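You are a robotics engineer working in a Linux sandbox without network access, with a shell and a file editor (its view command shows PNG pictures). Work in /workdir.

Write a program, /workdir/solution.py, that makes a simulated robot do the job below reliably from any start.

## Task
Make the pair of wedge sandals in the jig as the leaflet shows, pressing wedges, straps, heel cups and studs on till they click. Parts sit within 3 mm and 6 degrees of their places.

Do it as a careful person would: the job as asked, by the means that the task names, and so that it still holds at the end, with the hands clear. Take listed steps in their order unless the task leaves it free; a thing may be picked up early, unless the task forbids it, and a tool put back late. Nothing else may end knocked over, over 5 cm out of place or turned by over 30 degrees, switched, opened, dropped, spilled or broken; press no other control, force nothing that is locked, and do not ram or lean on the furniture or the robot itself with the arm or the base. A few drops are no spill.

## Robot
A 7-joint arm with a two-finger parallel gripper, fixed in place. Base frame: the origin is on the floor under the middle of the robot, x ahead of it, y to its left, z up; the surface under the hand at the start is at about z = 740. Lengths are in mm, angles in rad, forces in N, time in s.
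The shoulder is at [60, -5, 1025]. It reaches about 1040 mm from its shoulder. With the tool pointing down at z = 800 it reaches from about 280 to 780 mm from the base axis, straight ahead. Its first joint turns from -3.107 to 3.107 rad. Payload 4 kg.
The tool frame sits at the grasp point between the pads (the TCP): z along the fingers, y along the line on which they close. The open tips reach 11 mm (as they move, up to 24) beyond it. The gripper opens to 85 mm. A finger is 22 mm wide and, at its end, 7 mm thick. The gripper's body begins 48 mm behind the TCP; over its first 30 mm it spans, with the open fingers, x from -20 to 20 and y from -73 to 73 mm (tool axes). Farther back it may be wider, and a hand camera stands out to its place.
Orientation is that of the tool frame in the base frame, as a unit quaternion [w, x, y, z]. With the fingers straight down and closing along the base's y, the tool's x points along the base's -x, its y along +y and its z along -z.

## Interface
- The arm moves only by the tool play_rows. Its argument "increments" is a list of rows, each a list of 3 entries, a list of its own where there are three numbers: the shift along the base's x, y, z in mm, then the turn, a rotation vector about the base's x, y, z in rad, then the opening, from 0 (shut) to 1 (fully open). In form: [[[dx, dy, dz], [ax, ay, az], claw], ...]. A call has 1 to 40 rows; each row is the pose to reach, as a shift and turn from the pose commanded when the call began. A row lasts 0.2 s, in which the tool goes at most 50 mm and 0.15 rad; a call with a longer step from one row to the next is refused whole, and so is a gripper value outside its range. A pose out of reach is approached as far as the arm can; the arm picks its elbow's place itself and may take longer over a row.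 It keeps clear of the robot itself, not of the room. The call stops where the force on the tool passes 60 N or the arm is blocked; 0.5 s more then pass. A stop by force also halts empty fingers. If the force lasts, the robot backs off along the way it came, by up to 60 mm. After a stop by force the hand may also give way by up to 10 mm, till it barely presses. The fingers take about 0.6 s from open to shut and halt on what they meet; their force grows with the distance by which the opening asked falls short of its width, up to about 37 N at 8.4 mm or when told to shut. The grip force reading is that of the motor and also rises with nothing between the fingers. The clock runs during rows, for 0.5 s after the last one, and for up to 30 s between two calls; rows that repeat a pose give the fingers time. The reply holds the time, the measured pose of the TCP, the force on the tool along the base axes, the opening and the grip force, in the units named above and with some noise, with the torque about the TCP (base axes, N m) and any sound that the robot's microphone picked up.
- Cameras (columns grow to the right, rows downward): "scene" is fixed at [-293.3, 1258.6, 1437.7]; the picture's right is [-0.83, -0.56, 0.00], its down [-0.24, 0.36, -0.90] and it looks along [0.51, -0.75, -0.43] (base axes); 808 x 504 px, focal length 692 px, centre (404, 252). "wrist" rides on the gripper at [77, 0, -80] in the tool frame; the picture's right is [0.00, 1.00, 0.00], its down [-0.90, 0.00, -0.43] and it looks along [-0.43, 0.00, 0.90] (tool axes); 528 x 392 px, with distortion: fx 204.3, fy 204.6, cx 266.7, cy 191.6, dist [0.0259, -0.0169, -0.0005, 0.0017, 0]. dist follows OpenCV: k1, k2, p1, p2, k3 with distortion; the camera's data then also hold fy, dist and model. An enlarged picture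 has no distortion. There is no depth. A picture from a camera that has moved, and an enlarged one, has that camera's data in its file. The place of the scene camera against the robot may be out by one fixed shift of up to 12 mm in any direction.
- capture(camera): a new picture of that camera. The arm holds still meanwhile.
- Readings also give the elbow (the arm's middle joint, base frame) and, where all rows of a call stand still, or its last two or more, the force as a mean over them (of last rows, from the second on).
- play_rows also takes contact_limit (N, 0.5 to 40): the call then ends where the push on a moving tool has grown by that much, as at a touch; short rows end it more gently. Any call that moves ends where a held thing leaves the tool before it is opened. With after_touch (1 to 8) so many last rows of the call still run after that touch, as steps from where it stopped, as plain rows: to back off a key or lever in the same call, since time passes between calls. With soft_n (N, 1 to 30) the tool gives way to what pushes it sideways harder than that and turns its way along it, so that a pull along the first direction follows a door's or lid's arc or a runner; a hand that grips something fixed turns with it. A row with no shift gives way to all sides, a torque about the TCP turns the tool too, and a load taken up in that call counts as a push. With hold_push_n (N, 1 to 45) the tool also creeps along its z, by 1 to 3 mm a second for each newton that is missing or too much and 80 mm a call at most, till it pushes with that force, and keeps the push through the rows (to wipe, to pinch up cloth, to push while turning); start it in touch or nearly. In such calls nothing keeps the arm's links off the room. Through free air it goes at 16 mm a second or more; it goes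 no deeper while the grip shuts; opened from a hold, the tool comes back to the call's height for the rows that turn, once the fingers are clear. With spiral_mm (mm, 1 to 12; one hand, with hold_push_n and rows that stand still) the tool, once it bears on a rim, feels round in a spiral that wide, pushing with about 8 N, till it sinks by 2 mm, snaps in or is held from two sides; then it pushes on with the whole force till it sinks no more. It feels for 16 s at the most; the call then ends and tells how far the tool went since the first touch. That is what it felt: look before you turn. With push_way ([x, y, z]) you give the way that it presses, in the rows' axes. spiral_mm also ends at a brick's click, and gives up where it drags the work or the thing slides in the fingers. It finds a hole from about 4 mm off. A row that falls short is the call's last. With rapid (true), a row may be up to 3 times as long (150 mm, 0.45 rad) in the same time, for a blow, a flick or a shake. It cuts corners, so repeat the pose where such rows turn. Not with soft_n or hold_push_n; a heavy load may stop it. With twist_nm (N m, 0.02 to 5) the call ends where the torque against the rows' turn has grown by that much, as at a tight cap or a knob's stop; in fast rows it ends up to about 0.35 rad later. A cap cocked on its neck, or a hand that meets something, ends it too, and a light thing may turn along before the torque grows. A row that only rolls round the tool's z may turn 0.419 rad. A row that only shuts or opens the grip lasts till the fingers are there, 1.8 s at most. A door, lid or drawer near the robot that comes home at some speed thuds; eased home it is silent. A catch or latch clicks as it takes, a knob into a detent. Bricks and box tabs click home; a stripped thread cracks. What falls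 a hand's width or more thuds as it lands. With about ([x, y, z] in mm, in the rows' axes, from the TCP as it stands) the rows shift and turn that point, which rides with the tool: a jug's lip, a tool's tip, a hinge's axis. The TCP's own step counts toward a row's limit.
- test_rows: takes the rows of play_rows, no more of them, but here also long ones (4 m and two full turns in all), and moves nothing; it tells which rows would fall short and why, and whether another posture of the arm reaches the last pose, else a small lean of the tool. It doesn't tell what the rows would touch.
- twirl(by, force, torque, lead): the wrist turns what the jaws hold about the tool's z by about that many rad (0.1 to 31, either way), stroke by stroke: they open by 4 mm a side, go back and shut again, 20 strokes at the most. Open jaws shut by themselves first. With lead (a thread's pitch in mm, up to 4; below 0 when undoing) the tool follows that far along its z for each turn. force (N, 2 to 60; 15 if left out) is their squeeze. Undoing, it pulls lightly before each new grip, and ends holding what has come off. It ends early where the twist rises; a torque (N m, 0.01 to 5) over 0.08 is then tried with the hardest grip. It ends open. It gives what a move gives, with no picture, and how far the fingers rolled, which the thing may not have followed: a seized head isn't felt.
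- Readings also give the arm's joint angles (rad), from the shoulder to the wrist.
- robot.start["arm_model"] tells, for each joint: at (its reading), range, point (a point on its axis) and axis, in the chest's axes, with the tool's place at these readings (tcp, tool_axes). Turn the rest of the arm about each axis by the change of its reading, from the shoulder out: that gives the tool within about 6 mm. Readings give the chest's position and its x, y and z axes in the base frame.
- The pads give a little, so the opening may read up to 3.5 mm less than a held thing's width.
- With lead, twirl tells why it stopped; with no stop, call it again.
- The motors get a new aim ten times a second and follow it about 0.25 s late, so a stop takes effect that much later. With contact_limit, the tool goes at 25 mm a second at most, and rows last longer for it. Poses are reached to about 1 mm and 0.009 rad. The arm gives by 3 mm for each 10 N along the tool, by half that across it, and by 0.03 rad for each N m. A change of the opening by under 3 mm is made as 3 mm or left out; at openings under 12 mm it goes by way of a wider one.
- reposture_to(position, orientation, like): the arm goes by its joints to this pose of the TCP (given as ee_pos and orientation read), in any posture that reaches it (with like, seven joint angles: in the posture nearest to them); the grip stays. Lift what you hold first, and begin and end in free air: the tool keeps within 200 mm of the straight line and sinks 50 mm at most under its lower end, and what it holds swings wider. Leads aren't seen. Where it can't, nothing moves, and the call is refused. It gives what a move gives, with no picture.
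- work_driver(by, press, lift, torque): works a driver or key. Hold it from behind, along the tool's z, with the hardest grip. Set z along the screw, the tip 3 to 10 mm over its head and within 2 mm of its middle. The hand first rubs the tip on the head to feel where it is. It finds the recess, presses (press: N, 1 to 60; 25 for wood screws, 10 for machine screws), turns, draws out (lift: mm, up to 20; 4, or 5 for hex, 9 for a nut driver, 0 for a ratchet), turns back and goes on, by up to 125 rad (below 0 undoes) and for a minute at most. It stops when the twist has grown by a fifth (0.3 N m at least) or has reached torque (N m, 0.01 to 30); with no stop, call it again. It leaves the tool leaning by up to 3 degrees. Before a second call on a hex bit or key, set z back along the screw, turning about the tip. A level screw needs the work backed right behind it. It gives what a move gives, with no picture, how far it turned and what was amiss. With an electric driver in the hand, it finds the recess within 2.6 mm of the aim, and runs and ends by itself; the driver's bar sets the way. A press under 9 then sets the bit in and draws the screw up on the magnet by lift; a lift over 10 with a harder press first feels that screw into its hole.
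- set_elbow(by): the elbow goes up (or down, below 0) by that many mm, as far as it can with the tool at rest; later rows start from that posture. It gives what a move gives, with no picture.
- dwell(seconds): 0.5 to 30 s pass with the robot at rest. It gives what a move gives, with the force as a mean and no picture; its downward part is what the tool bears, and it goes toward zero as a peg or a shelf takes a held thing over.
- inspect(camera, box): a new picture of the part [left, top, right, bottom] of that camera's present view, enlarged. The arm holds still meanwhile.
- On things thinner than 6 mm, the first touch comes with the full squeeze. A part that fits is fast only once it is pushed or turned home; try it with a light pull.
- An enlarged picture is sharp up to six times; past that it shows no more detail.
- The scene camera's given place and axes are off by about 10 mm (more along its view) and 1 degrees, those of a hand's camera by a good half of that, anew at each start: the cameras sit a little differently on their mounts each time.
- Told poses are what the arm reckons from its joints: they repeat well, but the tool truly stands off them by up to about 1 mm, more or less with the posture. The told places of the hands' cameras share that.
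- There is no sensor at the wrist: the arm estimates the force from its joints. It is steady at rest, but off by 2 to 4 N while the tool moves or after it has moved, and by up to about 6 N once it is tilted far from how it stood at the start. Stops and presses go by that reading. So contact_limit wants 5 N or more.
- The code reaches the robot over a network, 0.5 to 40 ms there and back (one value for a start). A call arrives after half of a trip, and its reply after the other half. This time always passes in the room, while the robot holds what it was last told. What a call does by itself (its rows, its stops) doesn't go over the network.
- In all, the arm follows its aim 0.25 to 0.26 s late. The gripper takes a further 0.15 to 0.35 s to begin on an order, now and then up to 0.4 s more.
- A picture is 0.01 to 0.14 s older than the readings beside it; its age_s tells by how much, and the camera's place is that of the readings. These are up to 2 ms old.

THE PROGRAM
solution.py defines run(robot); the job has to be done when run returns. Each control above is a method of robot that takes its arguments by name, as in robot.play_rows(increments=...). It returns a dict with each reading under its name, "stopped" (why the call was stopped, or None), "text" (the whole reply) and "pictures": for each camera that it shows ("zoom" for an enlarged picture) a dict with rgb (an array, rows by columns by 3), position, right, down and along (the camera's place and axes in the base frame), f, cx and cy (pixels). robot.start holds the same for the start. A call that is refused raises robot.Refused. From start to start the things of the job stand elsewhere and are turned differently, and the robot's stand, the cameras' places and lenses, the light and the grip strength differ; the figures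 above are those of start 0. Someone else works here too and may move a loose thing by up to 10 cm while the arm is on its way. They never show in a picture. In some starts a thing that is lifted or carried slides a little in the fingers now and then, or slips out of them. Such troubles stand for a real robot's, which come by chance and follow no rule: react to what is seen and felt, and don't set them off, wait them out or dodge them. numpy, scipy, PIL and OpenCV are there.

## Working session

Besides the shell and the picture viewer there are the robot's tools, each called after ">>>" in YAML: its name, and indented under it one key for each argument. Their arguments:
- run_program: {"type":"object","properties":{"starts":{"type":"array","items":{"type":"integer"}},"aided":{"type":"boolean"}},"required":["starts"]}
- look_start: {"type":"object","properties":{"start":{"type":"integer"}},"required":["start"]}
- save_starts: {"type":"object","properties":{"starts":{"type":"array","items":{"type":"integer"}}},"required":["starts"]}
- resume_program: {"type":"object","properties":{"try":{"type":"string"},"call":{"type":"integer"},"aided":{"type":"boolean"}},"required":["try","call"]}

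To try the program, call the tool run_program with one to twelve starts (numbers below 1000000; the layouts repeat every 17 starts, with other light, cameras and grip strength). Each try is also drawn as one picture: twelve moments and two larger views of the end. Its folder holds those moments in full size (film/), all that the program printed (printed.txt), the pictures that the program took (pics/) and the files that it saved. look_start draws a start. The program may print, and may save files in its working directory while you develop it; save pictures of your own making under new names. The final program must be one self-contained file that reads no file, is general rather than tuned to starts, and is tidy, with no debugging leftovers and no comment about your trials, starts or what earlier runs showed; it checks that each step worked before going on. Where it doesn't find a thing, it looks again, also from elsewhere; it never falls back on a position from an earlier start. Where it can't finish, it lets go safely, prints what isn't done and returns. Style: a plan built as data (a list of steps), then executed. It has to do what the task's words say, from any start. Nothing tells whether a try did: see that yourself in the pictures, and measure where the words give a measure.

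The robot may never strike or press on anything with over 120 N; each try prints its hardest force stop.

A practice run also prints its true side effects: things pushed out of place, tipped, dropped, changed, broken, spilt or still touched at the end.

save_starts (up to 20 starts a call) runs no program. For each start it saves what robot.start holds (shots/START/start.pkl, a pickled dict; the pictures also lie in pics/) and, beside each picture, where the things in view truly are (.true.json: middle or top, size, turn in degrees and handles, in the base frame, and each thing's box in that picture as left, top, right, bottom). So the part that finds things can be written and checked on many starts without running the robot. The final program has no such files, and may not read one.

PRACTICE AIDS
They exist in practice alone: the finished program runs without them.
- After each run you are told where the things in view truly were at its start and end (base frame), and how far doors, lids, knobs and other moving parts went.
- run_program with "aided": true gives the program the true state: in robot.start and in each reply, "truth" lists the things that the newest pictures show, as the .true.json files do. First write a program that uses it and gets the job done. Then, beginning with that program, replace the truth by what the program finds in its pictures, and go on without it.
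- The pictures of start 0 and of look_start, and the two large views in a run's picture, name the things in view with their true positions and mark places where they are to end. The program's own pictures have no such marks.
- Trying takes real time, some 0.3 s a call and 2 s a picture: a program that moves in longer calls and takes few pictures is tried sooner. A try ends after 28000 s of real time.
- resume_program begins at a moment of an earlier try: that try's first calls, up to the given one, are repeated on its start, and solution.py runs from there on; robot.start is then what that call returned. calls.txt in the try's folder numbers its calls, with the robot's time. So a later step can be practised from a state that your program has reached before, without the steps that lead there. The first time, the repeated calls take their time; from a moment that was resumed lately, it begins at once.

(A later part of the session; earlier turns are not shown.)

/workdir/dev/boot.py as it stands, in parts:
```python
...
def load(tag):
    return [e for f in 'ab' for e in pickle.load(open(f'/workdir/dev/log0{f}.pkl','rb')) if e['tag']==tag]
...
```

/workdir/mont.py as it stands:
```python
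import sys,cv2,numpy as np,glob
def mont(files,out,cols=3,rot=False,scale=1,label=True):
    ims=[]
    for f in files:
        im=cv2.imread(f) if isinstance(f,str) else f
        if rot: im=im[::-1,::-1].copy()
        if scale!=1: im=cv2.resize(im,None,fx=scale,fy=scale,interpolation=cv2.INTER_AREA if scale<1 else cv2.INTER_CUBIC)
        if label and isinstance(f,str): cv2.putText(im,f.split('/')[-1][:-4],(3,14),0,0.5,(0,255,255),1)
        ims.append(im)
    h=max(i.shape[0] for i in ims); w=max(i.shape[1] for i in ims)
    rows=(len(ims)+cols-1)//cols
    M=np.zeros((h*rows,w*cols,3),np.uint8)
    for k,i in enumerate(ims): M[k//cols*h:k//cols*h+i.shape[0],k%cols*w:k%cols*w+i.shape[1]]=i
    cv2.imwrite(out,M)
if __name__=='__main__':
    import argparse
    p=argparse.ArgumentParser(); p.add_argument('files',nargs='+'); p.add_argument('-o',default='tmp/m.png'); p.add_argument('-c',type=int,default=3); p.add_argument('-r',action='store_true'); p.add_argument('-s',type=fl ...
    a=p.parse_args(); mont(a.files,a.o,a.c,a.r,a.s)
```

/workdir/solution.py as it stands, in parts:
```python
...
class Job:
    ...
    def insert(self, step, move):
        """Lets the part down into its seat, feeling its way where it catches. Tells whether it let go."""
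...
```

View /workdir/tmp/m1.png

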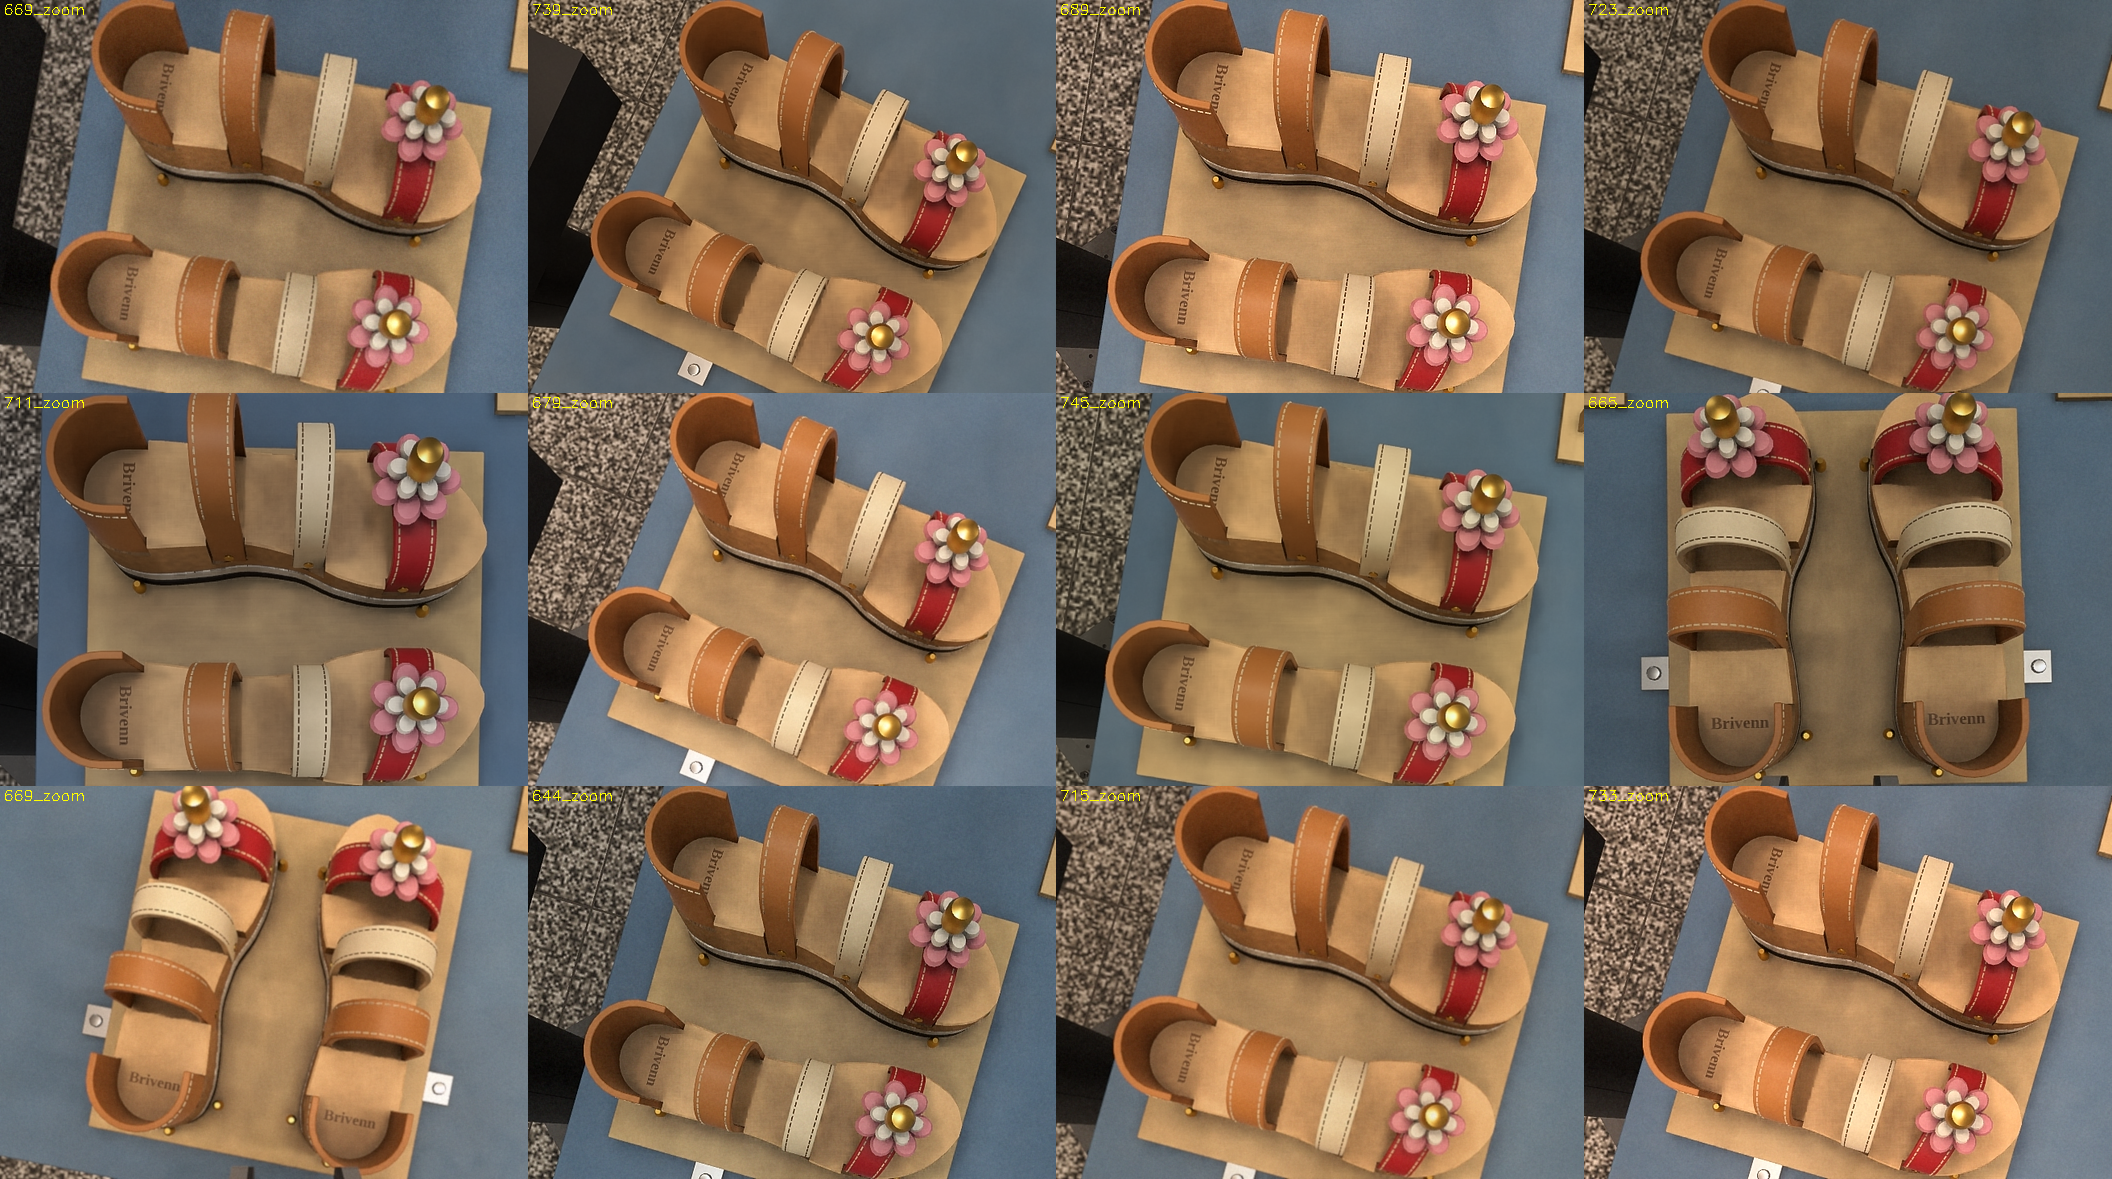

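>>> run_program:
  starts: [95,96,97,98,99,100,101,102,103,104,105,106]

```text
start 95: the program ran to its end; ended at 1281 s after 731 calls; force stops 0; side effects: none; picture: runs/052_start95/film.png
truly, at the start (base frame, mm): left outsole middle [391.0, 281.0, 752.0], turned -91.0 degrees; left midsole middle [393.0, 407.0, 744.0], turned -83.0 degrees; large flower middle [672.0, -53.0, 743.0], turned -44.0 degrees; small flower middle [684.0, 196.0, 743.0], turned 170.0 degrees; right outsole middle [400.0, -103.0, 752.0], turned -90.0 degrees; right midsole middle [400.0, -209.0, 744.0], turned -90.0 degrees; large flower middle [589.0, 142.0, 743.0], turned 100.0 degrees; small flower middle [705.0, -170.0, 743.0], turned 180.0 degrees; left cork wedge middle [338.0, 610.0, 758.0], turned 16.0 degrees; left toe strap middle [513.0, 579.0, 755.0], turned -63.0 degrees; narrow strap middle [660.0, 477.0, 749.0], turned -95.0 degrees; instep strap middle [585.0, 362.0, 755.0], turned -159.0 degrees; heel cup middle [707.0, 392.0, 761.0], turned 71.0 degrees; flower stud middle [608.0, 230.0, 746.0], turned -72.0 degrees; right cork wedge middle [409.0, -387.0, 758.0], turned 158.0 degrees; right toe strap middle [571.0, -115.0, 760.0], turned 82.0 degrees
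truly, at the end (base frame, mm): left outsole middle [409.0, 158.0, 762.0], turned -90.0 degrees; left midsole middle [409.0, 158.0, 762.0], turned -90.0 degrees; large flower middle [472.0, 43.0, 824.0], turned -39.0 degrees; small flower middle [471.0, 157.0, 831.0], turned 148.0 degrees; right outsole middle [409.0, 42.0, 762.0], turned -90.0 degrees; right midsole middle [409.0, 43.0, 762.0], turned -90.0 degrees; large flower middle [472.0, 157.0, 824.0], turned 115.0 degrees; small flower middle [472.0, 43.0, 831.0], turned 149.0 degrees; left cork wedge middle [409.0, 158.0, 785.0], turned -90.0 degrees; left toe strap middle [472.0, 157.0, 808.0], turned -90.0 degrees; narrow strap middle [422.0, 162.0, 805.0], turned -90.0 degrees; instep strap middle [375.0, 38.0, 815.0], turned -90.0 degrees; heel cup middle [313.0, 41.0, 814.0], turned -90.0 degrees; flower stud middle [472.0, 157.0, 841.0], turned -75.0 degrees; right cork wedge middle [409.0, 43.0, 785.0], turned -90.0 degrees; right toe strap middle [472.0, 43.0, 808.0], turned -90.0 degrees
left outsole: stopped in row 10: the held thing left the tool; the commanded pose is now the measured one
right outsole: stopped in row 4: the held thing left the tool; the commanded pose is now the measured one
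left narrow strap: stopped in row 10: the held thing left the tool; the commanded pose is now the measured one
right narrow strap: stopped in row 2: the held thing left the tool; the commanded pose is now the measured one
Both sandals are made.

start 96: the program ran to its end; ended at 1116 s after 656 calls; force stops 0; side effects: none; picture: runs/052_start96/film.png
truly, at the start (base frame, mm): left outsole middle [461.0, 242.0, 752.0], turned -95.0 degrees; left midsole middle [461.0, 385.0, 744.0], turned -87.0 degrees; large flower middle [652.0, 139.0, 743.0], turned 135.0 degrees; small flower middle [699.0, 55.0, 743.0], turned 88.0 degrees; right outsole middle [461.0, -154.0, 752.0], turned -89.0 degrees; right midsole middle [447.0, -258.0, 744.0], turned -93.0 degrees; large flower middle [735.0, -28.0, 743.0], turned 57.0 degrees; small flower middle [649.0, -42.0, 743.0], turned -5.0 degrees; left cork wedge middle [437.0, 529.0, 758.0], turned -71.0 degrees; left toe strap middle [684.0, 324.0, 751.0], turned -104.0 degrees; narrow strap middle [632.0, 590.0, 749.0], turned 22.0 degrees; instep strap middle [723.0, 148.0, 780.0], turned 93.0 degrees; heel cup middle [747.0, -142.0, 761.0], turned -55.0 degrees; flower stud middle [744.0, 421.0, 746.0], turned -178.0 degrees; right cork wedge middle [450.0, -365.0, 758.0], turned -90.0 degrees; right toe strap middle [512.0, -510.0, 751.0], turned -93.0 degrees
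truly, at the end (base frame, mm): left outsole middle [459.0, 108.0, 762.0], turned -90.0 degrees; left midsole middle [459.0, 107.0, 762.0], turned -90.0 degrees; large flower middle [522.0, -7.0, 824.0], turned 14.0 degrees; small flower middle [522.0, 107.0, 831.0], turned 90.0 degrees; right outsole middle [459.0, -8.0, 762.0], turned -90.0 degrees; right midsole middle [459.0, -8.0, 762.0], turned -90.0 degrees; large flower middle [522.0, 107.0, 824.0], turned 65.0 degrees; small flower middle [522.0, -7.0, 831.0], turned -35.0 degrees; left cork wedge middle [459.0, 107.0, 785.0], turned -90.0 degrees; left toe strap middle [522.0, 107.0, 808.0], turned -90.0 degrees; narrow strap middle [472.0, -12.0, 805.0], turned 90.0 degrees; instep strap middle [425.0, 112.0, 815.0], turned 90.0 degrees; heel cup middle [363.0, -10.0, 814.0], turned -90.0 degrees; flower stud middle [522.0, -7.0, 841.0], turned 177.0 degrees; right cork wedge middle [459.0, -8.0, 785.0], turned -90.0 degrees; right toe strap middle [522.0, -7.0, 808.0], turned -90.0 degrees
Both sandals are made.

start 97: the program ran to its end; ended at 1110 s after 664 calls; force stops 0; side effects: none; picture: runs/052_start97/film.png
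truly, at the start (base frame, mm): left outsole middle [444.0, 205.0, 752.0], turned -90.0 degrees; left midsole middle [457.0, 312.0, 744.0], turned -94.0 degrees; large flower middle [706.0, 114.0, 743.0], turned -137.0 degrees; small flower middle [735.0, -10.0, 743.0], turned -80.0 degrees; right outsole middle [436.0, -191.0, 752.0], turned -92.0 degrees; right midsole middle [464.0, -309.0, 744.0], turned -86.0 degrees; large flower middle [640.0, -113.0, 743.0], turned -90.0 degrees; small flower middle [753.0, -80.0, 744.0], turned -100.0 degrees; left cork wedge middle [424.0, 468.0, 758.0], turned -116.0 degrees; left toe strap middle [738.0, 484.0, 751.0], turned 123.0 degrees; narrow strap middle [822.0, 303.0, 749.0], turned -24.0 degrees; instep strap middle [601.0, 387.0, 755.0], turned 22.0 degrees; heel cup middle [740.0, 212.0, 761.0], turned 36.0 degrees; right cork wedge middle [457.0, -464.0, 758.0], turned 72.0 degrees; right toe strap middle [719.0, -214.0, 751.0], turned 160.0 degrees; narrow strap middle [730.0, -336.0, 749.0], turned -94.0 degrees
truly, at the end (base frame, mm): left outsole middle [459.0, 58.0, 762.0], turned -90.0 degrees; left midsole middle [459.0, 58.0, 762.0], turned -90.0 degrees; large flower middle [522.0, 57.0, 824.0], turned -141.0 degrees; small flower middle [522.0, 58.0, 831.0], turned -90.0 degrees; right outsole middle [459.0, -59.0, 762.0], turned -90.0 degrees; right midsole middle [459.0, -59.0, 762.0], turned -90.0 degrees; large flower middle [522.0, -57.0, 824.0], turned -90.0 degrees; small flower middle [522.0, -57.0, 831.0], turned -91.0 degrees; left cork wedge middle [459.0, 58.0, 785.0], turned -90.0 degrees; left toe strap middle [522.0, 57.0, 808.0], turned -90.0 degrees; narrow strap middle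 [472.0, -63.0, 805.0], turned -90.0 degrees; instep strap middle [425.0, 62.0, 815.0], turned 90.0 degrees; heel cup middle [363.0, -62.0, 814.0], turned -89.0 degrees; flower stud middle [522.0, -57.0, 841.0], turned 26.0 degrees; right cork wedge middle [459.0, -59.0, 785.0], turned -89.0 degrees; right toe strap middle [522.0, -57.0, 808.0], turned -89.0 degrees
right toe strap: stopped in row 5: the held thing left the tool; the commanded pose is now the measured one
right instep strap: stopped in row 4: the held thing left the tool; the commanded pose is now the measured one
Both sandals are made.

start 98: the program ran to its end; ended at 1247 s after 716 calls; force stops 0; side effects: none; picture: runs/052_start98/film.png
truly, at the start (base frame, mm): left outsole middle [221.0, 432.0, 752.0], turned -43.0 degrees; left midsole middle [132.0, 514.0, 744.0], turned -45.0 degrees; large flower middle [353.0, 782.0, 743.0], turned 11.0 degrees; small flower middle [343.0, 687.0, 743.0], turned 6.0 degrees; right outsole middle [489.0, 123.0, 752.0], turned -46.0 degrees; right midsole middle [572.0, 65.0, 744.0], turned -45.0 degrees; large flower middle [578.0, 346.0, 743.0], turned -42.0 degrees; small flower middle [671.0, 357.0, 743.0], turned -96.0 degrees; left cork wedge middle [22.0, 586.0, 758.0], turned 141.0 degrees; left toe strap middle [152.0, 709.0, 756.0], turned -62.0 degrees; narrow strap middle [423.0, 587.0, 749.0], turned -178.0 degrees; instep strap middle [258.0, 644.0, 755.0], turned 87.0 degrees; heel cup middle [465.0, 476.0, 761.0], turned -77.0 degrees; flower stud middle [538.0, 275.0, 746.0], turned -134.0 degrees; right cork wedge middle [695.0, -59.0, 758.0], turned -91.0 degrees; right toe strap middle [651.0, 238.0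, 761.0], turned 15.0 degrees
truly, at the end (base frame, mm): left outsole middle [319.0, 330.0, 762.0], turned -46.0 degrees; left midsole middle [319.0, 330.0, 762.0], turned -46.0 degrees; large flower middle [445.0, 293.0, 824.0], turned 6.0 degrees; small flower middle [445.0, 293.0, 831.0], turned 14.0 degrees; right outsole middle [401.0, 248.0, 762.0], turned -45.0 degrees; right midsole middle [401.0, 249.0, 762.0], turned -45.0 degrees; large flower middle [364.0, 374.0, 824.0], turned -45.0 degrees; small flower middle [364.0, 374.0, 831.0], turned -106.0 degrees; left cork wedge middle [319.0, 330.0, 785.0], turned -46.0 degrees; left toe strap middle [364.0, 374.0, 808.0], turned -46.0 degrees; narrow strap middle [325.0, 342.0, 805.0], turned 134.0 degrees; instep strap middle [379.0, 221.0, 815.0], turned -45.0 degrees; heel cup middle [334.0, 180.0, 814.0], turned -45.0 degrees; flower stud middle [445.0, 293.0, 841.0], turned -130.0 degrees; right cork wedge middle [401.0, 248.0, 785.0], turned -45.0 degrees; right toe strap middle [445.0, 293.0, 808.0], turned -45.0 degrees
right narrow strap: stopped in row 12: the held thing left the tool; the commanded pose is now the measured one
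right instep strap: stopped in row 21: the held thing left the tool; the commanded pose is now the measured one
Both sandals are made.

start 99: the program ran to its end; ended at 1276 s after 706 calls; force stops 0; side effects: none; picture: runs/052_start99/film.png
truly, at the start (base frame, mm): left outsole middle [360.0, 240.0, 752.0], turned -86.0 degrees; left midsole middle [390.0, 351.0, 744.0], turned -90.0 degrees; large flower middle [699.0, -56.0, 743.0], turned -146.0 degrees; small flower middle [667.0, 34.0, 743.0], turned 37.0 degrees; right outsole middle [394.0, -149.0, 752.0], turned -97.0 degrees; right midsole middle [400.0, -259.0, 744.0], turned -90.0 degrees; large flower middle [603.0, -20.0, 743.0], turned -79.0 degrees; small flower middle [679.0, 100.0, 743.0], turned 159.0 degrees; left cork wedge middle [430.0, 536.0, 758.0], turned 144.0 degrees; left toe strap middle [733.0, 457.0, 751.0], turned 123.0 degrees; narrow strap middle [599.0, 174.0, 752.0], turned 118.0 degrees; instep strap middle [635.0, 337.0, 752.0], turned 13.0 degrees; heel cup middle [659.0, 169.0, 761.0], turned -77.0 degrees; flower stud middle [729.0, 66.0, 746.0], turned 88.0 degrees; right cork wedge middle [418.0, -429.0, 758.0], turned 41.0 degrees; right toe strap middle [715.0, -177.0, 751.0], turned -102.0 degrees
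truly, at the end (base frame, mm): left outsole middle [409.0, 109.0, 762.0], turned -90.0 degrees; left midsole middle [409.0, 109.0, 762.0], turned -90.0 degrees; large flower middle [472.0, -6.0, 824.0], turned -142.0 degrees; small flower middle [472.0, -7.0, 831.0], turned 30.0 degrees; right outsole middle [409.0, -7.0, 762.0], turned -90.0 degrees; right midsole middle [409.0, -7.0, 762.0], turned -90.0 degrees; large flower middle [472.0, 108.0, 824.0], turned -90.0 degrees; small flower middle [472.0, 108.0, 831.0], turned 150.0 degrees; left cork wedge middle [409.0, 109.0, 785.0], turned -90.0 degrees; left toe strap middle [472.0, 108.0, 808.0], turned -90.0 degrees; narrow strap middle [422.0, 113.0, 805.0], turned 90.0 degrees; instep strap middle [375.0, -11.0, 815.0], turned 90.0 degrees; heel cup middle [313.0, 111.0, 814.0], turned -90.0 degrees; flower stud middle [472.0, -6.0, 841.0], turned 82.0 degrees; right cork wedge middle [409.0, -7.0, 785.0], turned -90.0 degrees; right toe strap middle [472.0, -6.0, 808.0], turned -90.0 degrees
left wedge: the left wedge is not seen in the hand
left instep strap: the part has moved
Both sandals are made.

start 100: the program ran to its end; ended at 1210 s after 684 calls; force stops 0; side effects: none; picture: runs/052_start100/film.png
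truly, at the start (base frame, mm): left outsole middle [394.0, 230.0, 752.0], turned -89.0 degrees; left midsole middle [390.0, 350.0, 744.0], turned -85.0 degrees; large flower middle [701.0, 317.0, 743.0], turned 46.0 degrees; small flower middle [646.0, 145.0, 743.0], turned -87.0 degrees; right outsole middle [389.0, -156.0, 752.0], turned -87.0 degrees; right midsole middle [400.0, -259.0, 744.0], turned -90.0 degrees; large flower middle [600.0, -61.0, 743.0], turned -98.0 degrees; small flower middle [700.0, 60.0, 743.0], turned -176.0 degrees; left cork wedge middle [372.0, 539.0, 758.0], turned 71.0 degrees; left toe strap middle [662.0, 210.0, 751.0], turned 30.0 degrees; narrow strap middle [617.0, 297.0, 752.0], turned -59.0 degrees; instep strap middle [543.0, 165.0, 780.0], turned 104.0 degrees; heel cup middle [603.0, 87.0, 761.0], turned 5.0 degrees; flower stud middle [497.0, -85.0, 746.0], turned -55.0 degrees; right cork wedge middle [390.0, -373.0, 758.0], turned -93.0 degrees; right toe strap middle [695.0, -381.0, 751.0], turned -163.0 degrees
truly, at the end (base frame, mm): left outsole middle [409.0, 107.0, 762.0], turned -91.0 degrees; left midsole middle [408.0, 107.0, 762.0], turned -91.0 degrees; large flower middle [472.0, -7.0, 824.0], turned 64.0 degrees; small flower middle [472.0, 106.0, 831.0], turned -91.0 degrees; right outsole middle [409.0, -8.0, 762.0], turned -90.0 degrees; right midsole middle [409.0, -8.0, 762.0], turned -90.0 degrees; large flower middle [472.0, 106.0, 824.0], turned -91.0 degrees; small flower middle [472.0, -7.0, 831.0], turned -150.0 degrees; left cork wedge middle [409.0, 107.0, 785.0], turned -91.0 degrees; left toe strap middle [472.0, 106.0, 808.0], turned -91.0 degrees; narrow strap middle [422.0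, 112.0, 805.0], turned -91.0 degrees; instep strap middle [375.0, 112.0, 815.0], turned 89.0 degrees; heel cup middle [313.0, 111.0, 814.0], turned -91.0 degrees; flower stud middle [472.0, 106.0, 841.0], turned -80.0 degrees; right cork wedge middle [409.0, -8.0, 785.0], turned -90.0 degrees; right toe strap middle [472.0, -7.0, 808.0], turned -90.0 degrees
right stud: the grip missed
Both sandals are made.

start 101: the program ran to its end; ended at 1118 s after 649 calls; force stops 0; side effects: none; picture: runs/052_start101/film.png
truly, at the start (base frame, mm): left outsole middle [392.0, 350.0, 752.0], turned -96.0 degrees; left midsole middle [400.0, 459.0, 744.0], turned -90.0 degrees; large flower middle [696.0, 219.0, 743.0], turned -40.0 degrees; small flower middle [658.0, 73.0, 743.0], turned 81.0 degrees; right outsole middle [401.0, -39.0, 752.0], turned -87.0 degrees; right midsole middle [400.0, -159.0, 744.0], turned -90.0 degrees; large flower middle [587.0, 39.0, 743.0], turned 98.0 degrees; small flower middle [591.0, 256.0, 743.0], turned 66.0 degrees; left cork wedge middle [391.0, 620.0, 758.0], turned -128.0 degrees; left toe strap middle [653.0, 594.0, 751.0], turned -77.0 degrees; narrow strap middle [708.0, 481.0, 749.0], turned -30.0 degrees; instep strap middle [675.0, 337.0, 750.0], turned 30.0 degrees; heel cup middle [591.0, 192.0, 761.0], turned -90.0 degrees; flower stud middle [668.0, -97.0, 746.0], turned -18.0 degrees; right cork wedge middle [454.0, -351.0, 758.0], turned -19.0 degrees; right toe strap middle [688.0, -193.0, 751.0], turned -77.0 degrees
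truly, at the end (base frame, mm): left outsole middle [409.0, 209.0, 762.0], turned -90.0 degrees; left midsole middle [409.0, 209.0, 762.0], turned -90.0 degrees; large flower middle [472.0, 92.0, 824.0], turned -40.0 degrees; small flower middle [472.0, 208.0, 831.0], turned 90.0 degrees; right outsole middle [408.0, 91.0, 762.0], turned -91.0 degrees; right midsole middle [408.0, 91.0, 762.0], turned -90.0 degrees; large flower middle [471.0, 208.0, 824.0], turned 115.0 degrees; small flower middle [471.0, 92.0, 831.0], turned 90.0 degrees; left cork wedge middle [409.0, 209.0, 785.0], turned -90.0 degrees; left toe strap middle [472.0, 208.0, 808.0], turned -90.0 degrees; narrow strap middle [422.0, 213.0, 805.0], turned 90.0 degrees; instep strap middle [374.0, 87.0, 815.0], turned 90.0 degrees; heel cup middle [313.0, 90.0, 814.0], turned -90.0 degrees; flower stud middle [472.0, 208.0, 841.0], turned -18.0 degrees; right cork wedge middle [408.0, 91.0, 785.0], turned -90.0 degrees; right toe strap middle [471.0, 92.0, 808.0], turned -90.0 degrees
right toe strap: stopped in row 4: the held thing left the tool; the commanded pose is now the measured one
right heel cup: stopped in row 8: the held thing left the tool; the commanded pose is now the measured one
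Both sandals are made.

start 102: the program ran to its end; ended at 1144 s after 674 calls; force stops 0; side effects: none; picture: runs/052_start102/film.png
truly, at the start (base frame, mm): left outsole middle [442.0, 235.0, 752.0], turned -87.0 degrees; left midsole middle [435.0, 347.0, 744.0], turned -90.0 degrees; large flower middle [543.0, 509.0, 743.0], turned 34.0 degrees; small flower middle [720.0, 226.0, 743.0], turned -126.0 degrees; right outsole middle [436.0, -130.0, 752.0], turned 104.0 degrees; right midsole middle [450.0, -259.0, 744.0], turned -90.0 degrees; large flower middle [713.0, -3.0, 743.0], turned -88.0 degrees; small flower middle [708.0, 84.0, 743.0], turned 117.0 degrees; left cork wedge middle [404.0, 539.0, 758.0], turned -3.0 degrees; left toe strap middle [735.0, 395.0, 751.0], turned 86.0 degrees; narrow strap middle [833.0, 304.0, 749.0], turned 48.0 degrees; instep strap middle [643.0, 205.0, 754.0], turned 47.0 degrees; heel cup middle [612.0, 141.0, 761.0], turned -38.0 degrees; flower stud middle [691.0, 305.0, 746.0], turned -173.0 degrees; right cork wedge middle [457.0, -438.0, 758.0], turned -151.0 degrees; right toe strap middle [629.0, -414.0, 755.0], turned 78.0 degrees
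truly, at the end (base frame, mm): left outsole middle [459.0, 108.0, 762.0], turned -90.0 degrees; left midsole middle [459.0, 108.0, 762.0], turned -90.0 degrees; large flower middle [522.0, -9.0, 824.0], turned 12.0 degrees; small flower middle [522.0, 108.0, 831.0], turned -150.0 degrees; right outsole middle [458.0, -8.0, 762.0], turned -91.0 degrees; right midsole middle [458.0, -8.0, 762.0], turned -91.0 degrees; large flower middle [522.0, 108.0, 824.0], turned -95.0 degrees; small flower middle [522.0, -8.0, 831.0], turned 89.0 degrees; left cork wedge middle [459.0, 108.0, 785.0], turned -90.0 degrees; left toe strap middle [522.0, 108.0, 808.0], turned -90.0 degrees; narrow strap middle [471.0, -13.0, 805.0], turned 89.0 degrees; instep strap middle [424.0, -12.0, 815.0], turned 89.0 degrees; heel cup middle [363.0, 111.0, 814.0], turned -90.0 degrees; flower stud middle [522.0, 108.0, 841.0], turned -176.0 degrees; right cork wedge middle [458.0, -8.0, 785.0], turned -91.0 degrees; right toe strap middle [521.0, -9.0, 808.0], turned -91.0 degrees
Both sandals are made.

start 103: the program ran to its end; ended at 1130 s after 648 calls; force stops 0; side effects: none; picture: runs/052_start103/film.png
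truly, at the start (base frame, mm): left outsole middle [452.0, 289.0, 752.0], turned -93.0 degrees; left midsole middle [444.0, 397.0, 744.0], turned -89.0 degrees; large flower middle [638.0, 204.0, 743.0], turned -86.0 degrees; small flower middle [699.0, 482.0, 743.0], turned -174.0 degrees; right outsole middle [438.0, -112.0, 752.0], turned -91.0 degrees; right midsole middle [450.0, -209.0, 744.0], turned -90.0 degrees; large flower middle [640.0, -13.0, 743.0], turned -90.0 degrees; small flower middle [731.0, 171.0, 743.0], turned 98.0 degrees; left cork wedge middle [418.0, 583.0, 758.0], turned -173.0 degrees; left toe strap middle [609.0, 608.0, 751.0], turned -154.0 degrees; narrow strap middle [737.0, 401.0, 749.0], turned -19.0 degrees; instep strap middle [732.0, 259.0, 750.0], turned 129.0 degrees; heel cup middle [638.0, 128.0, 761.0], turned -101.0 degrees; right cork wedge middle [469.0, -400.0, 758.0], turned -164.0 degrees; right toe strap middle [711.0, -230.0, 751.0], turned -28.0 degrees; narrow strap middle [725.0, -351.0, 749.0], turned -139.0 degrees
truly, at the end (base frame, mm): left outsole middle [458.0, 158.0, 762.0], turned -91.0 degrees; left midsole middle [458.0, 158.0, 762.0], turned -91.0 degrees; large flower middle [521.0, 156.0, 824.0], turned -91.0 degrees; small flower middle [522.0, 41.0, 831.0], turned 149.0 degrees; right outsole middle [458.0, 42.0, 762.0], turned -91.0 degrees; right midsole middle [458.0, 42.0, 762.0], turned -91.0 degrees; large flower middle [522.0, 42.0, 824.0], turned -91.0 degrees; small flower middle [521.0, 156.0, 831.0], turned 88.0 degrees; left cork wedge middle [458.0, 158.0, 785.0], turned -91.0 degrees; left toe strap middle [521.0, 156.0, 808.0], turned -91.0 degrees; narrow strap middle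 [471.0, 37.0, 805.0], turned 89.0 degrees; instep strap middle [424.0, 38.0, 815.0], turned 89.0 degrees; heel cup middle [362.0, 162.0, 814.0], turned -91.0 degrees; flower stud middle [521.0, 156.0, 841.0], turned -41.0 degrees; right cork wedge middle [458.0, 42.0, 785.0], turned -91.0 degrees; right toe strap middle [521.0, 42.0, 808.0], turned -91.0 degrees
right wedge: stopped in row 8: the held thing left the tool; the commanded pose is now the measured one
Both sandals are made.

start 104: the program ran to its end; ended at 1108 s after 641 calls; force stops 0; side effects: none; picture: runs/052_start104/film.png
truly, at the start (base frame, mm): left outsole middle [395.0, 181.0, 752.0], turned -89.0 degrees; left midsole middle [401.0, 296.0, 744.0], turned -91.0 degrees; large flower middle [652.0, -48.0, 743.0], turned -171.0 degrees; small flower middle [669.0, 168.0, 743.0], turned -1.0 degrees; right outsole middle [401.0, -193.0, 752.0], turned -91.0 degrees; right midsole middle [395.0, -299.0, 744.0], turned -90.0 degrees; large flower middle [590.0, -113.0, 743.0], turned -90.0 degrees; left cork wedge middle [351.0, 493.0, 758.0], turned -11.0 degrees; left toe strap middle [650.0, 520.0, 751.0], turned -146.0 degrees; narrow strap middle [601.0, 281.0, 754.0], turned 84.0 degrees; instep strap middle [685.0, 412.0, 750.0], turned -77.0 degrees; heel cup middle [599.0, 69.0, 761.0], turned 55.0 degrees; flower stud middle [657.0, 328.0, 746.0], turned -149.0 degrees; right cork wedge middle [439.0, -504.0, 758.0], turned 161.0 degrees; right toe strap middle [656.0, -303.0, 751.0], turned -16.0 degrees; narrow strap middle [662.0, -390.0, 749.0], turned 30.0 degrees
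truly, at the end (base frame, mm): left outsole middle [409.0, 58.0, 762.0], turned -91.0 degrees; left midsole middle [409.0, 57.0, 762.0], turned -91.0 degrees; large flower middle [472.0, 56.0, 824.0], turned 166.0 degrees; small flower middle [472.0, -57.0, 831.0], turned -30.0 degrees; right outsole middle [409.0, -58.0, 762.0], turned -90.0 degrees; right midsole middle [409.0, -58.0, 762.0], turned -90.0 degrees; large flower middle [472.0, -58.0, 824.0], turned -91.0 degrees; small flower middle [472.0, 56.0, 831.0], turned -91.0 degrees; left cork wedge middle [409.0, 58.0, 785.0], turned -91.0 degrees; left toe strap middle [472.0, 56.0, 808.0], turned -91.0 degrees; narrow strap middle [422.0, -63.0, 805.0], turned 90.0 degrees; instep strap middle [375.0, 63.0, 815.0], turned -91.0 degrees; heel cup middle [313.0, -60.0, 814.0], turned -90.0 degrees; flower stud middle [472.0, 56.0, 841.0], turned -143.0 degrees; right cork wedge middle [409.0, -58.0, 785.0], turned -90.0 degrees; right toe strap middle [472.0, -58.0, 808.0], turned -90.0 degrees
Both sandals are made.

start 105: the program ran to its end; ended at 1130 s after 637 calls; force stops 0; side effects: none; picture: runs/052_start105/film.png
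truly, at the start (base frame, mm): left outsole middle [422.0, 352.0, 752.0], turned -90.0 degrees; left midsole middle [465.0, 456.0, 744.0], turned -92.0 degrees; large flower middle [703.0, 478.0, 743.0], turned 22.0 degrees; small flower middle [615.0, 127.0, 743.0], turned -33.0 degrees; right outsole middle [413.0, -35.0, 752.0], turned -78.0 degrees; right midsole middle [450.0, -159.0, 744.0], turned -90.0 degrees; large flower middle [709.0, 72.0, 743.0], turned -78.0 degrees; small flower middle [739.0, 238.0, 743.0], turned 151.0 degrees; left cork wedge middle [458.0, 636.0, 758.0], turned 40.0 degrees; left toe strap middle [771.0, 599.0, 751.0], turned 153.0 degrees; narrow strap middle [641.0, 284.0, 752.0], turned -179.0 degrees; instep strap middle [726.0, 157.0, 750.0], turned -62.0 degrees; heel cup middle [635.0, 206.0, 761.0], turned -77.0 degrees; flower stud middle [750.0, 303.0, 746.0], turned 107.0 degrees; right cork wedge middle [411.0, -350.0, 758.0], turned -154.0 degrees; right toe strap middle [697.0, -122.0, 751.0], turned -150.0 degrees
truly, at the end (base frame, mm): left outsole middle [458.0, 207.0, 762.0], turned -91.0 degrees; left midsole middle [458.0, 207.0, 762.0], turned -91.0 degrees; large flower middle [522.0, 93.0, 824.0], turned 12.0 degrees; small flower middle [521.0, 206.0, 831.0], turned -31.0 degrees; right outsole middle [459.0, 93.0, 762.0], turned -90.0 degrees; right midsole middle [459.0, 93.0, 762.0], turned -90.0 degrees; large flower middle [521.0, 206.0, 824.0], turned -90.0 degrees; small flower middle [522.0, 93.0, 831.0], turned 150.0 degrees; left cork wedge middle [458.0, 207.0, 785.0], turned -91.0 degrees; left toe strap middle [521.0, 206.0, 808.0], turned -91.0 degrees; narrow strap middle [471.0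, 212.0, 805.0], turned 89.0 degrees; instep strap middle [424.0, 212.0, 815.0], turned -91.0 degrees; heel cup middle [362.0, 211.0, 814.0], turned -91.0 degrees; flower stud middle [522.0, 93.0, 841.0], turned 103.0 degrees; right cork wedge middle [459.0, 93.0, 785.0], turned -90.0 degrees; right toe strap middle [522.0, 93.0, 807.0], turned -90.0 degrees
Both sandals are made.

start 106: the program ran to its end; ended at 1092 s after 654 calls; force stops 0; side effects: none; picture: runs/052_start106/film.png
truly, at the start (base frame, mm): left outsole middle [440.0, 259.0, 752.0], turned -92.0 degrees; left midsole middle [450.0, 359.0, 744.0], turned -90.0 degrees; large flower middle [813.0, 301.0, 743.0], turned -166.0 degrees; small flower middle [721.0, 215.0, 743.0], turned 93.0 degrees; right outsole middle [438.0, -141.0, 752.0], turned -90.0 degrees; right midsole middle [453.0, -252.0, 744.0], turned -93.0 degrees; large flower middle [643.0, -28.0, 743.0], turned -4.0 degrees; small flower middle [717.0, 165.0, 743.0], turned -12.0 degrees; left cork wedge middle [444.0, 529.0, 758.0], turned -45.0 degrees; left toe strap middle [654.0, 516.0, 753.0], turned 86.0 degrees; narrow strap middle [624.0, 320.0, 754.0], turned 177.0 degrees; instep strap middle [745.0, 68.0, 750.0], turned 179.0 degrees; heel cup middle [664.0, 80.0, 761.0], turned -101.0 degrees; flower stud middle [760.0, 2.0, 746.0], turned 102.0 degrees; right cork wedge middle [435.0, -362.0, 758.0], turned -93.0 degrees; right toe strap middle [740.0, -287.0, 751.0], turned 170.0 degrees
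truly, at the end (base frame, mm): left outsole middle [459.0, 109.0, 762.0], turned -90.0 degrees; left midsole middle [459.0, 108.0, 762.0], turned -90.0 degrees; large flower middle [522.0, -7.0, 824.0], turned 167.0 degrees; small flower middle [522.0, -7.0, 831.0], turned 91.0 degrees; right outsole middle [459.0, -8.0, 762.0], turned -90.0 degrees; right midsole middle [459.0, -7.0, 762.0], turned -90.0 degrees; large flower middle [522.0, 108.0, 824.0], turned 13.0 degrees; small flower middle [522.0, 108.0, 831.0], turned -29.0 degrees; left cork wedge middle [459.0, 109.0, 785.0], turned -90.0 degrees; left toe strap middle [522.0, 108.0, 808.0], turned -90.0 degrees; narrow strap middle [472.0, -12.0, 805.0], turned -90.0 degrees; instep strap middle [425.0, 113.0, 815.0], turned 90.0 degrees; heel cup middle [363.0, 110.0, 814.0], turned -90.0 degrees; flower stud middle [522.0, -7.0, 841.0], turned 91.0 degrees; right cork wedge middle [459.0, -8.0, 785.0], turned -90.0 degrees; right toe strap middle [522.0, -7.0, 808.0], turned -90.0 degrees
Both sandals are made.
```

```bash
cd /workdir; cmp solution.py runs/052_start106/solution.py && cmp solution.py bak/solution_051.py && echo same; for s in runs/051_start* runs/052_start*; do sed "s|^|${s#runs/}: |" $s/printed.txt | grep -v "Both sandals" | cut -c1-100; done; python3 - <<'E'
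import glob,json,re,sys
sys.path.insert(0,'.')
from mont import mont
import cv2
ims=[]
for s in range(95,107):
    fs=sorted(glob.glob(f'runs/052_start{s}/pics/*_zoom.json'),key=lambda f:int(re.findall(r'(\d+)_zoom',f)[0]))[-4:]
    f=min(fs,key=lambda f:json.load(open(f))['f'])
    im=cv2.imread(f[:-4]+'png'); cv2.putText(im,f'start {s}',(3,18),0,0.6,(0,255,255),2); ims.append(im)
mont(ims,'tmp/m1.png',4)
E
```

```text
same
051_start84: right outsole: the part has moved
051_start84: left toe strap: stopped in row 7: the held thing left the tool; the commanded pose is n
051_start84: right instep strap: stopped in row 12: the held thing left the tool; the commanded pose
051_start85: left narrow strap: the part has moved
051_start86: left wedge: the part slipped out
051_start86: left toe strap: stopped in row 15: the held thing left the tool; the commanded pose is 
051_start89: right instep strap: the part has moved
051_start91: left outsole: the part has moved
051_start93: right heel cup: the part has moved
052_start100: right stud: the grip missed
052_start101: right toe strap: stopped in row 4: the held thing left the tool; the commanded pose is
052_start101: right heel cup: stopped in row 8: the held thing left the tool; the commanded pose is 
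052_start103: right wedge: stopped in row 8: the held thing left the tool; the commanded pose is now
052_start95: left outsole: stopped in row 10: the held thing left the tool; the commanded pose is no
052_start95: right outsole: stopped in row 4: the held thing left the tool; the commanded pose is no
052_start95: left narrow strap: stopped in row 10: the held thing left the tool; the commanded pose 
052_start95: right narrow strap: stopped in row 2: the held thing left the tool; the commanded pose 
052_start97: right toe strap: stopped in row 5: the held thing left the tool; the commanded pose is 
052_start97: right instep strap: stopped in row 4: the held thing left the tool; the commanded pose 
052_start98: right narrow strap: stopped in row 12: the held thing left the tool; the commanded pose
052_start98: right instep strap: stopped in row 21: the held thing left the tool; the commanded pose
052_start99: left wedge: the left wedge is not seen in the hand
052_start99: left instep strap: the part has moved
```

View /workdir/tmp/m1.png

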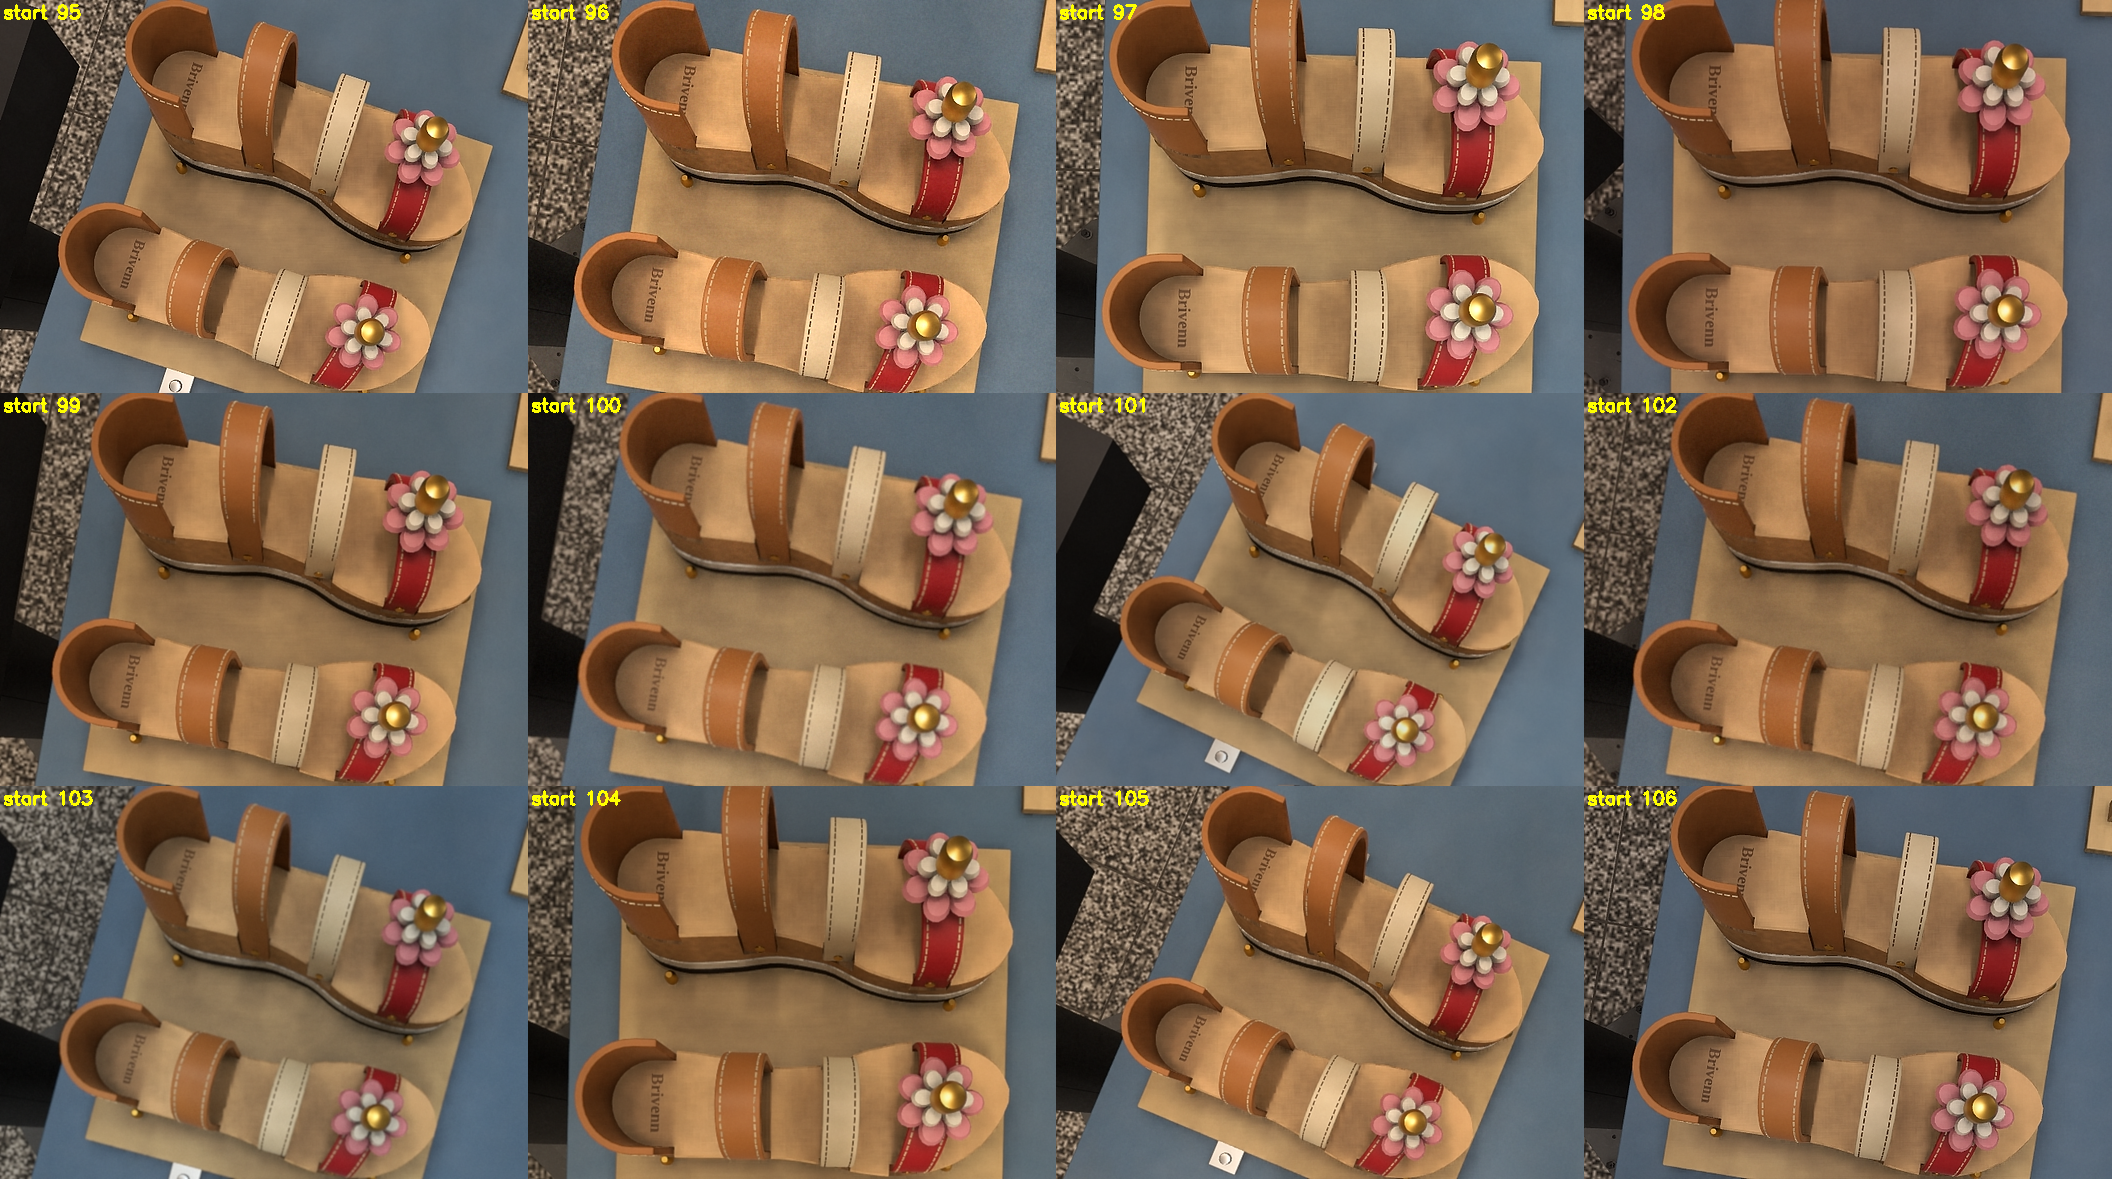

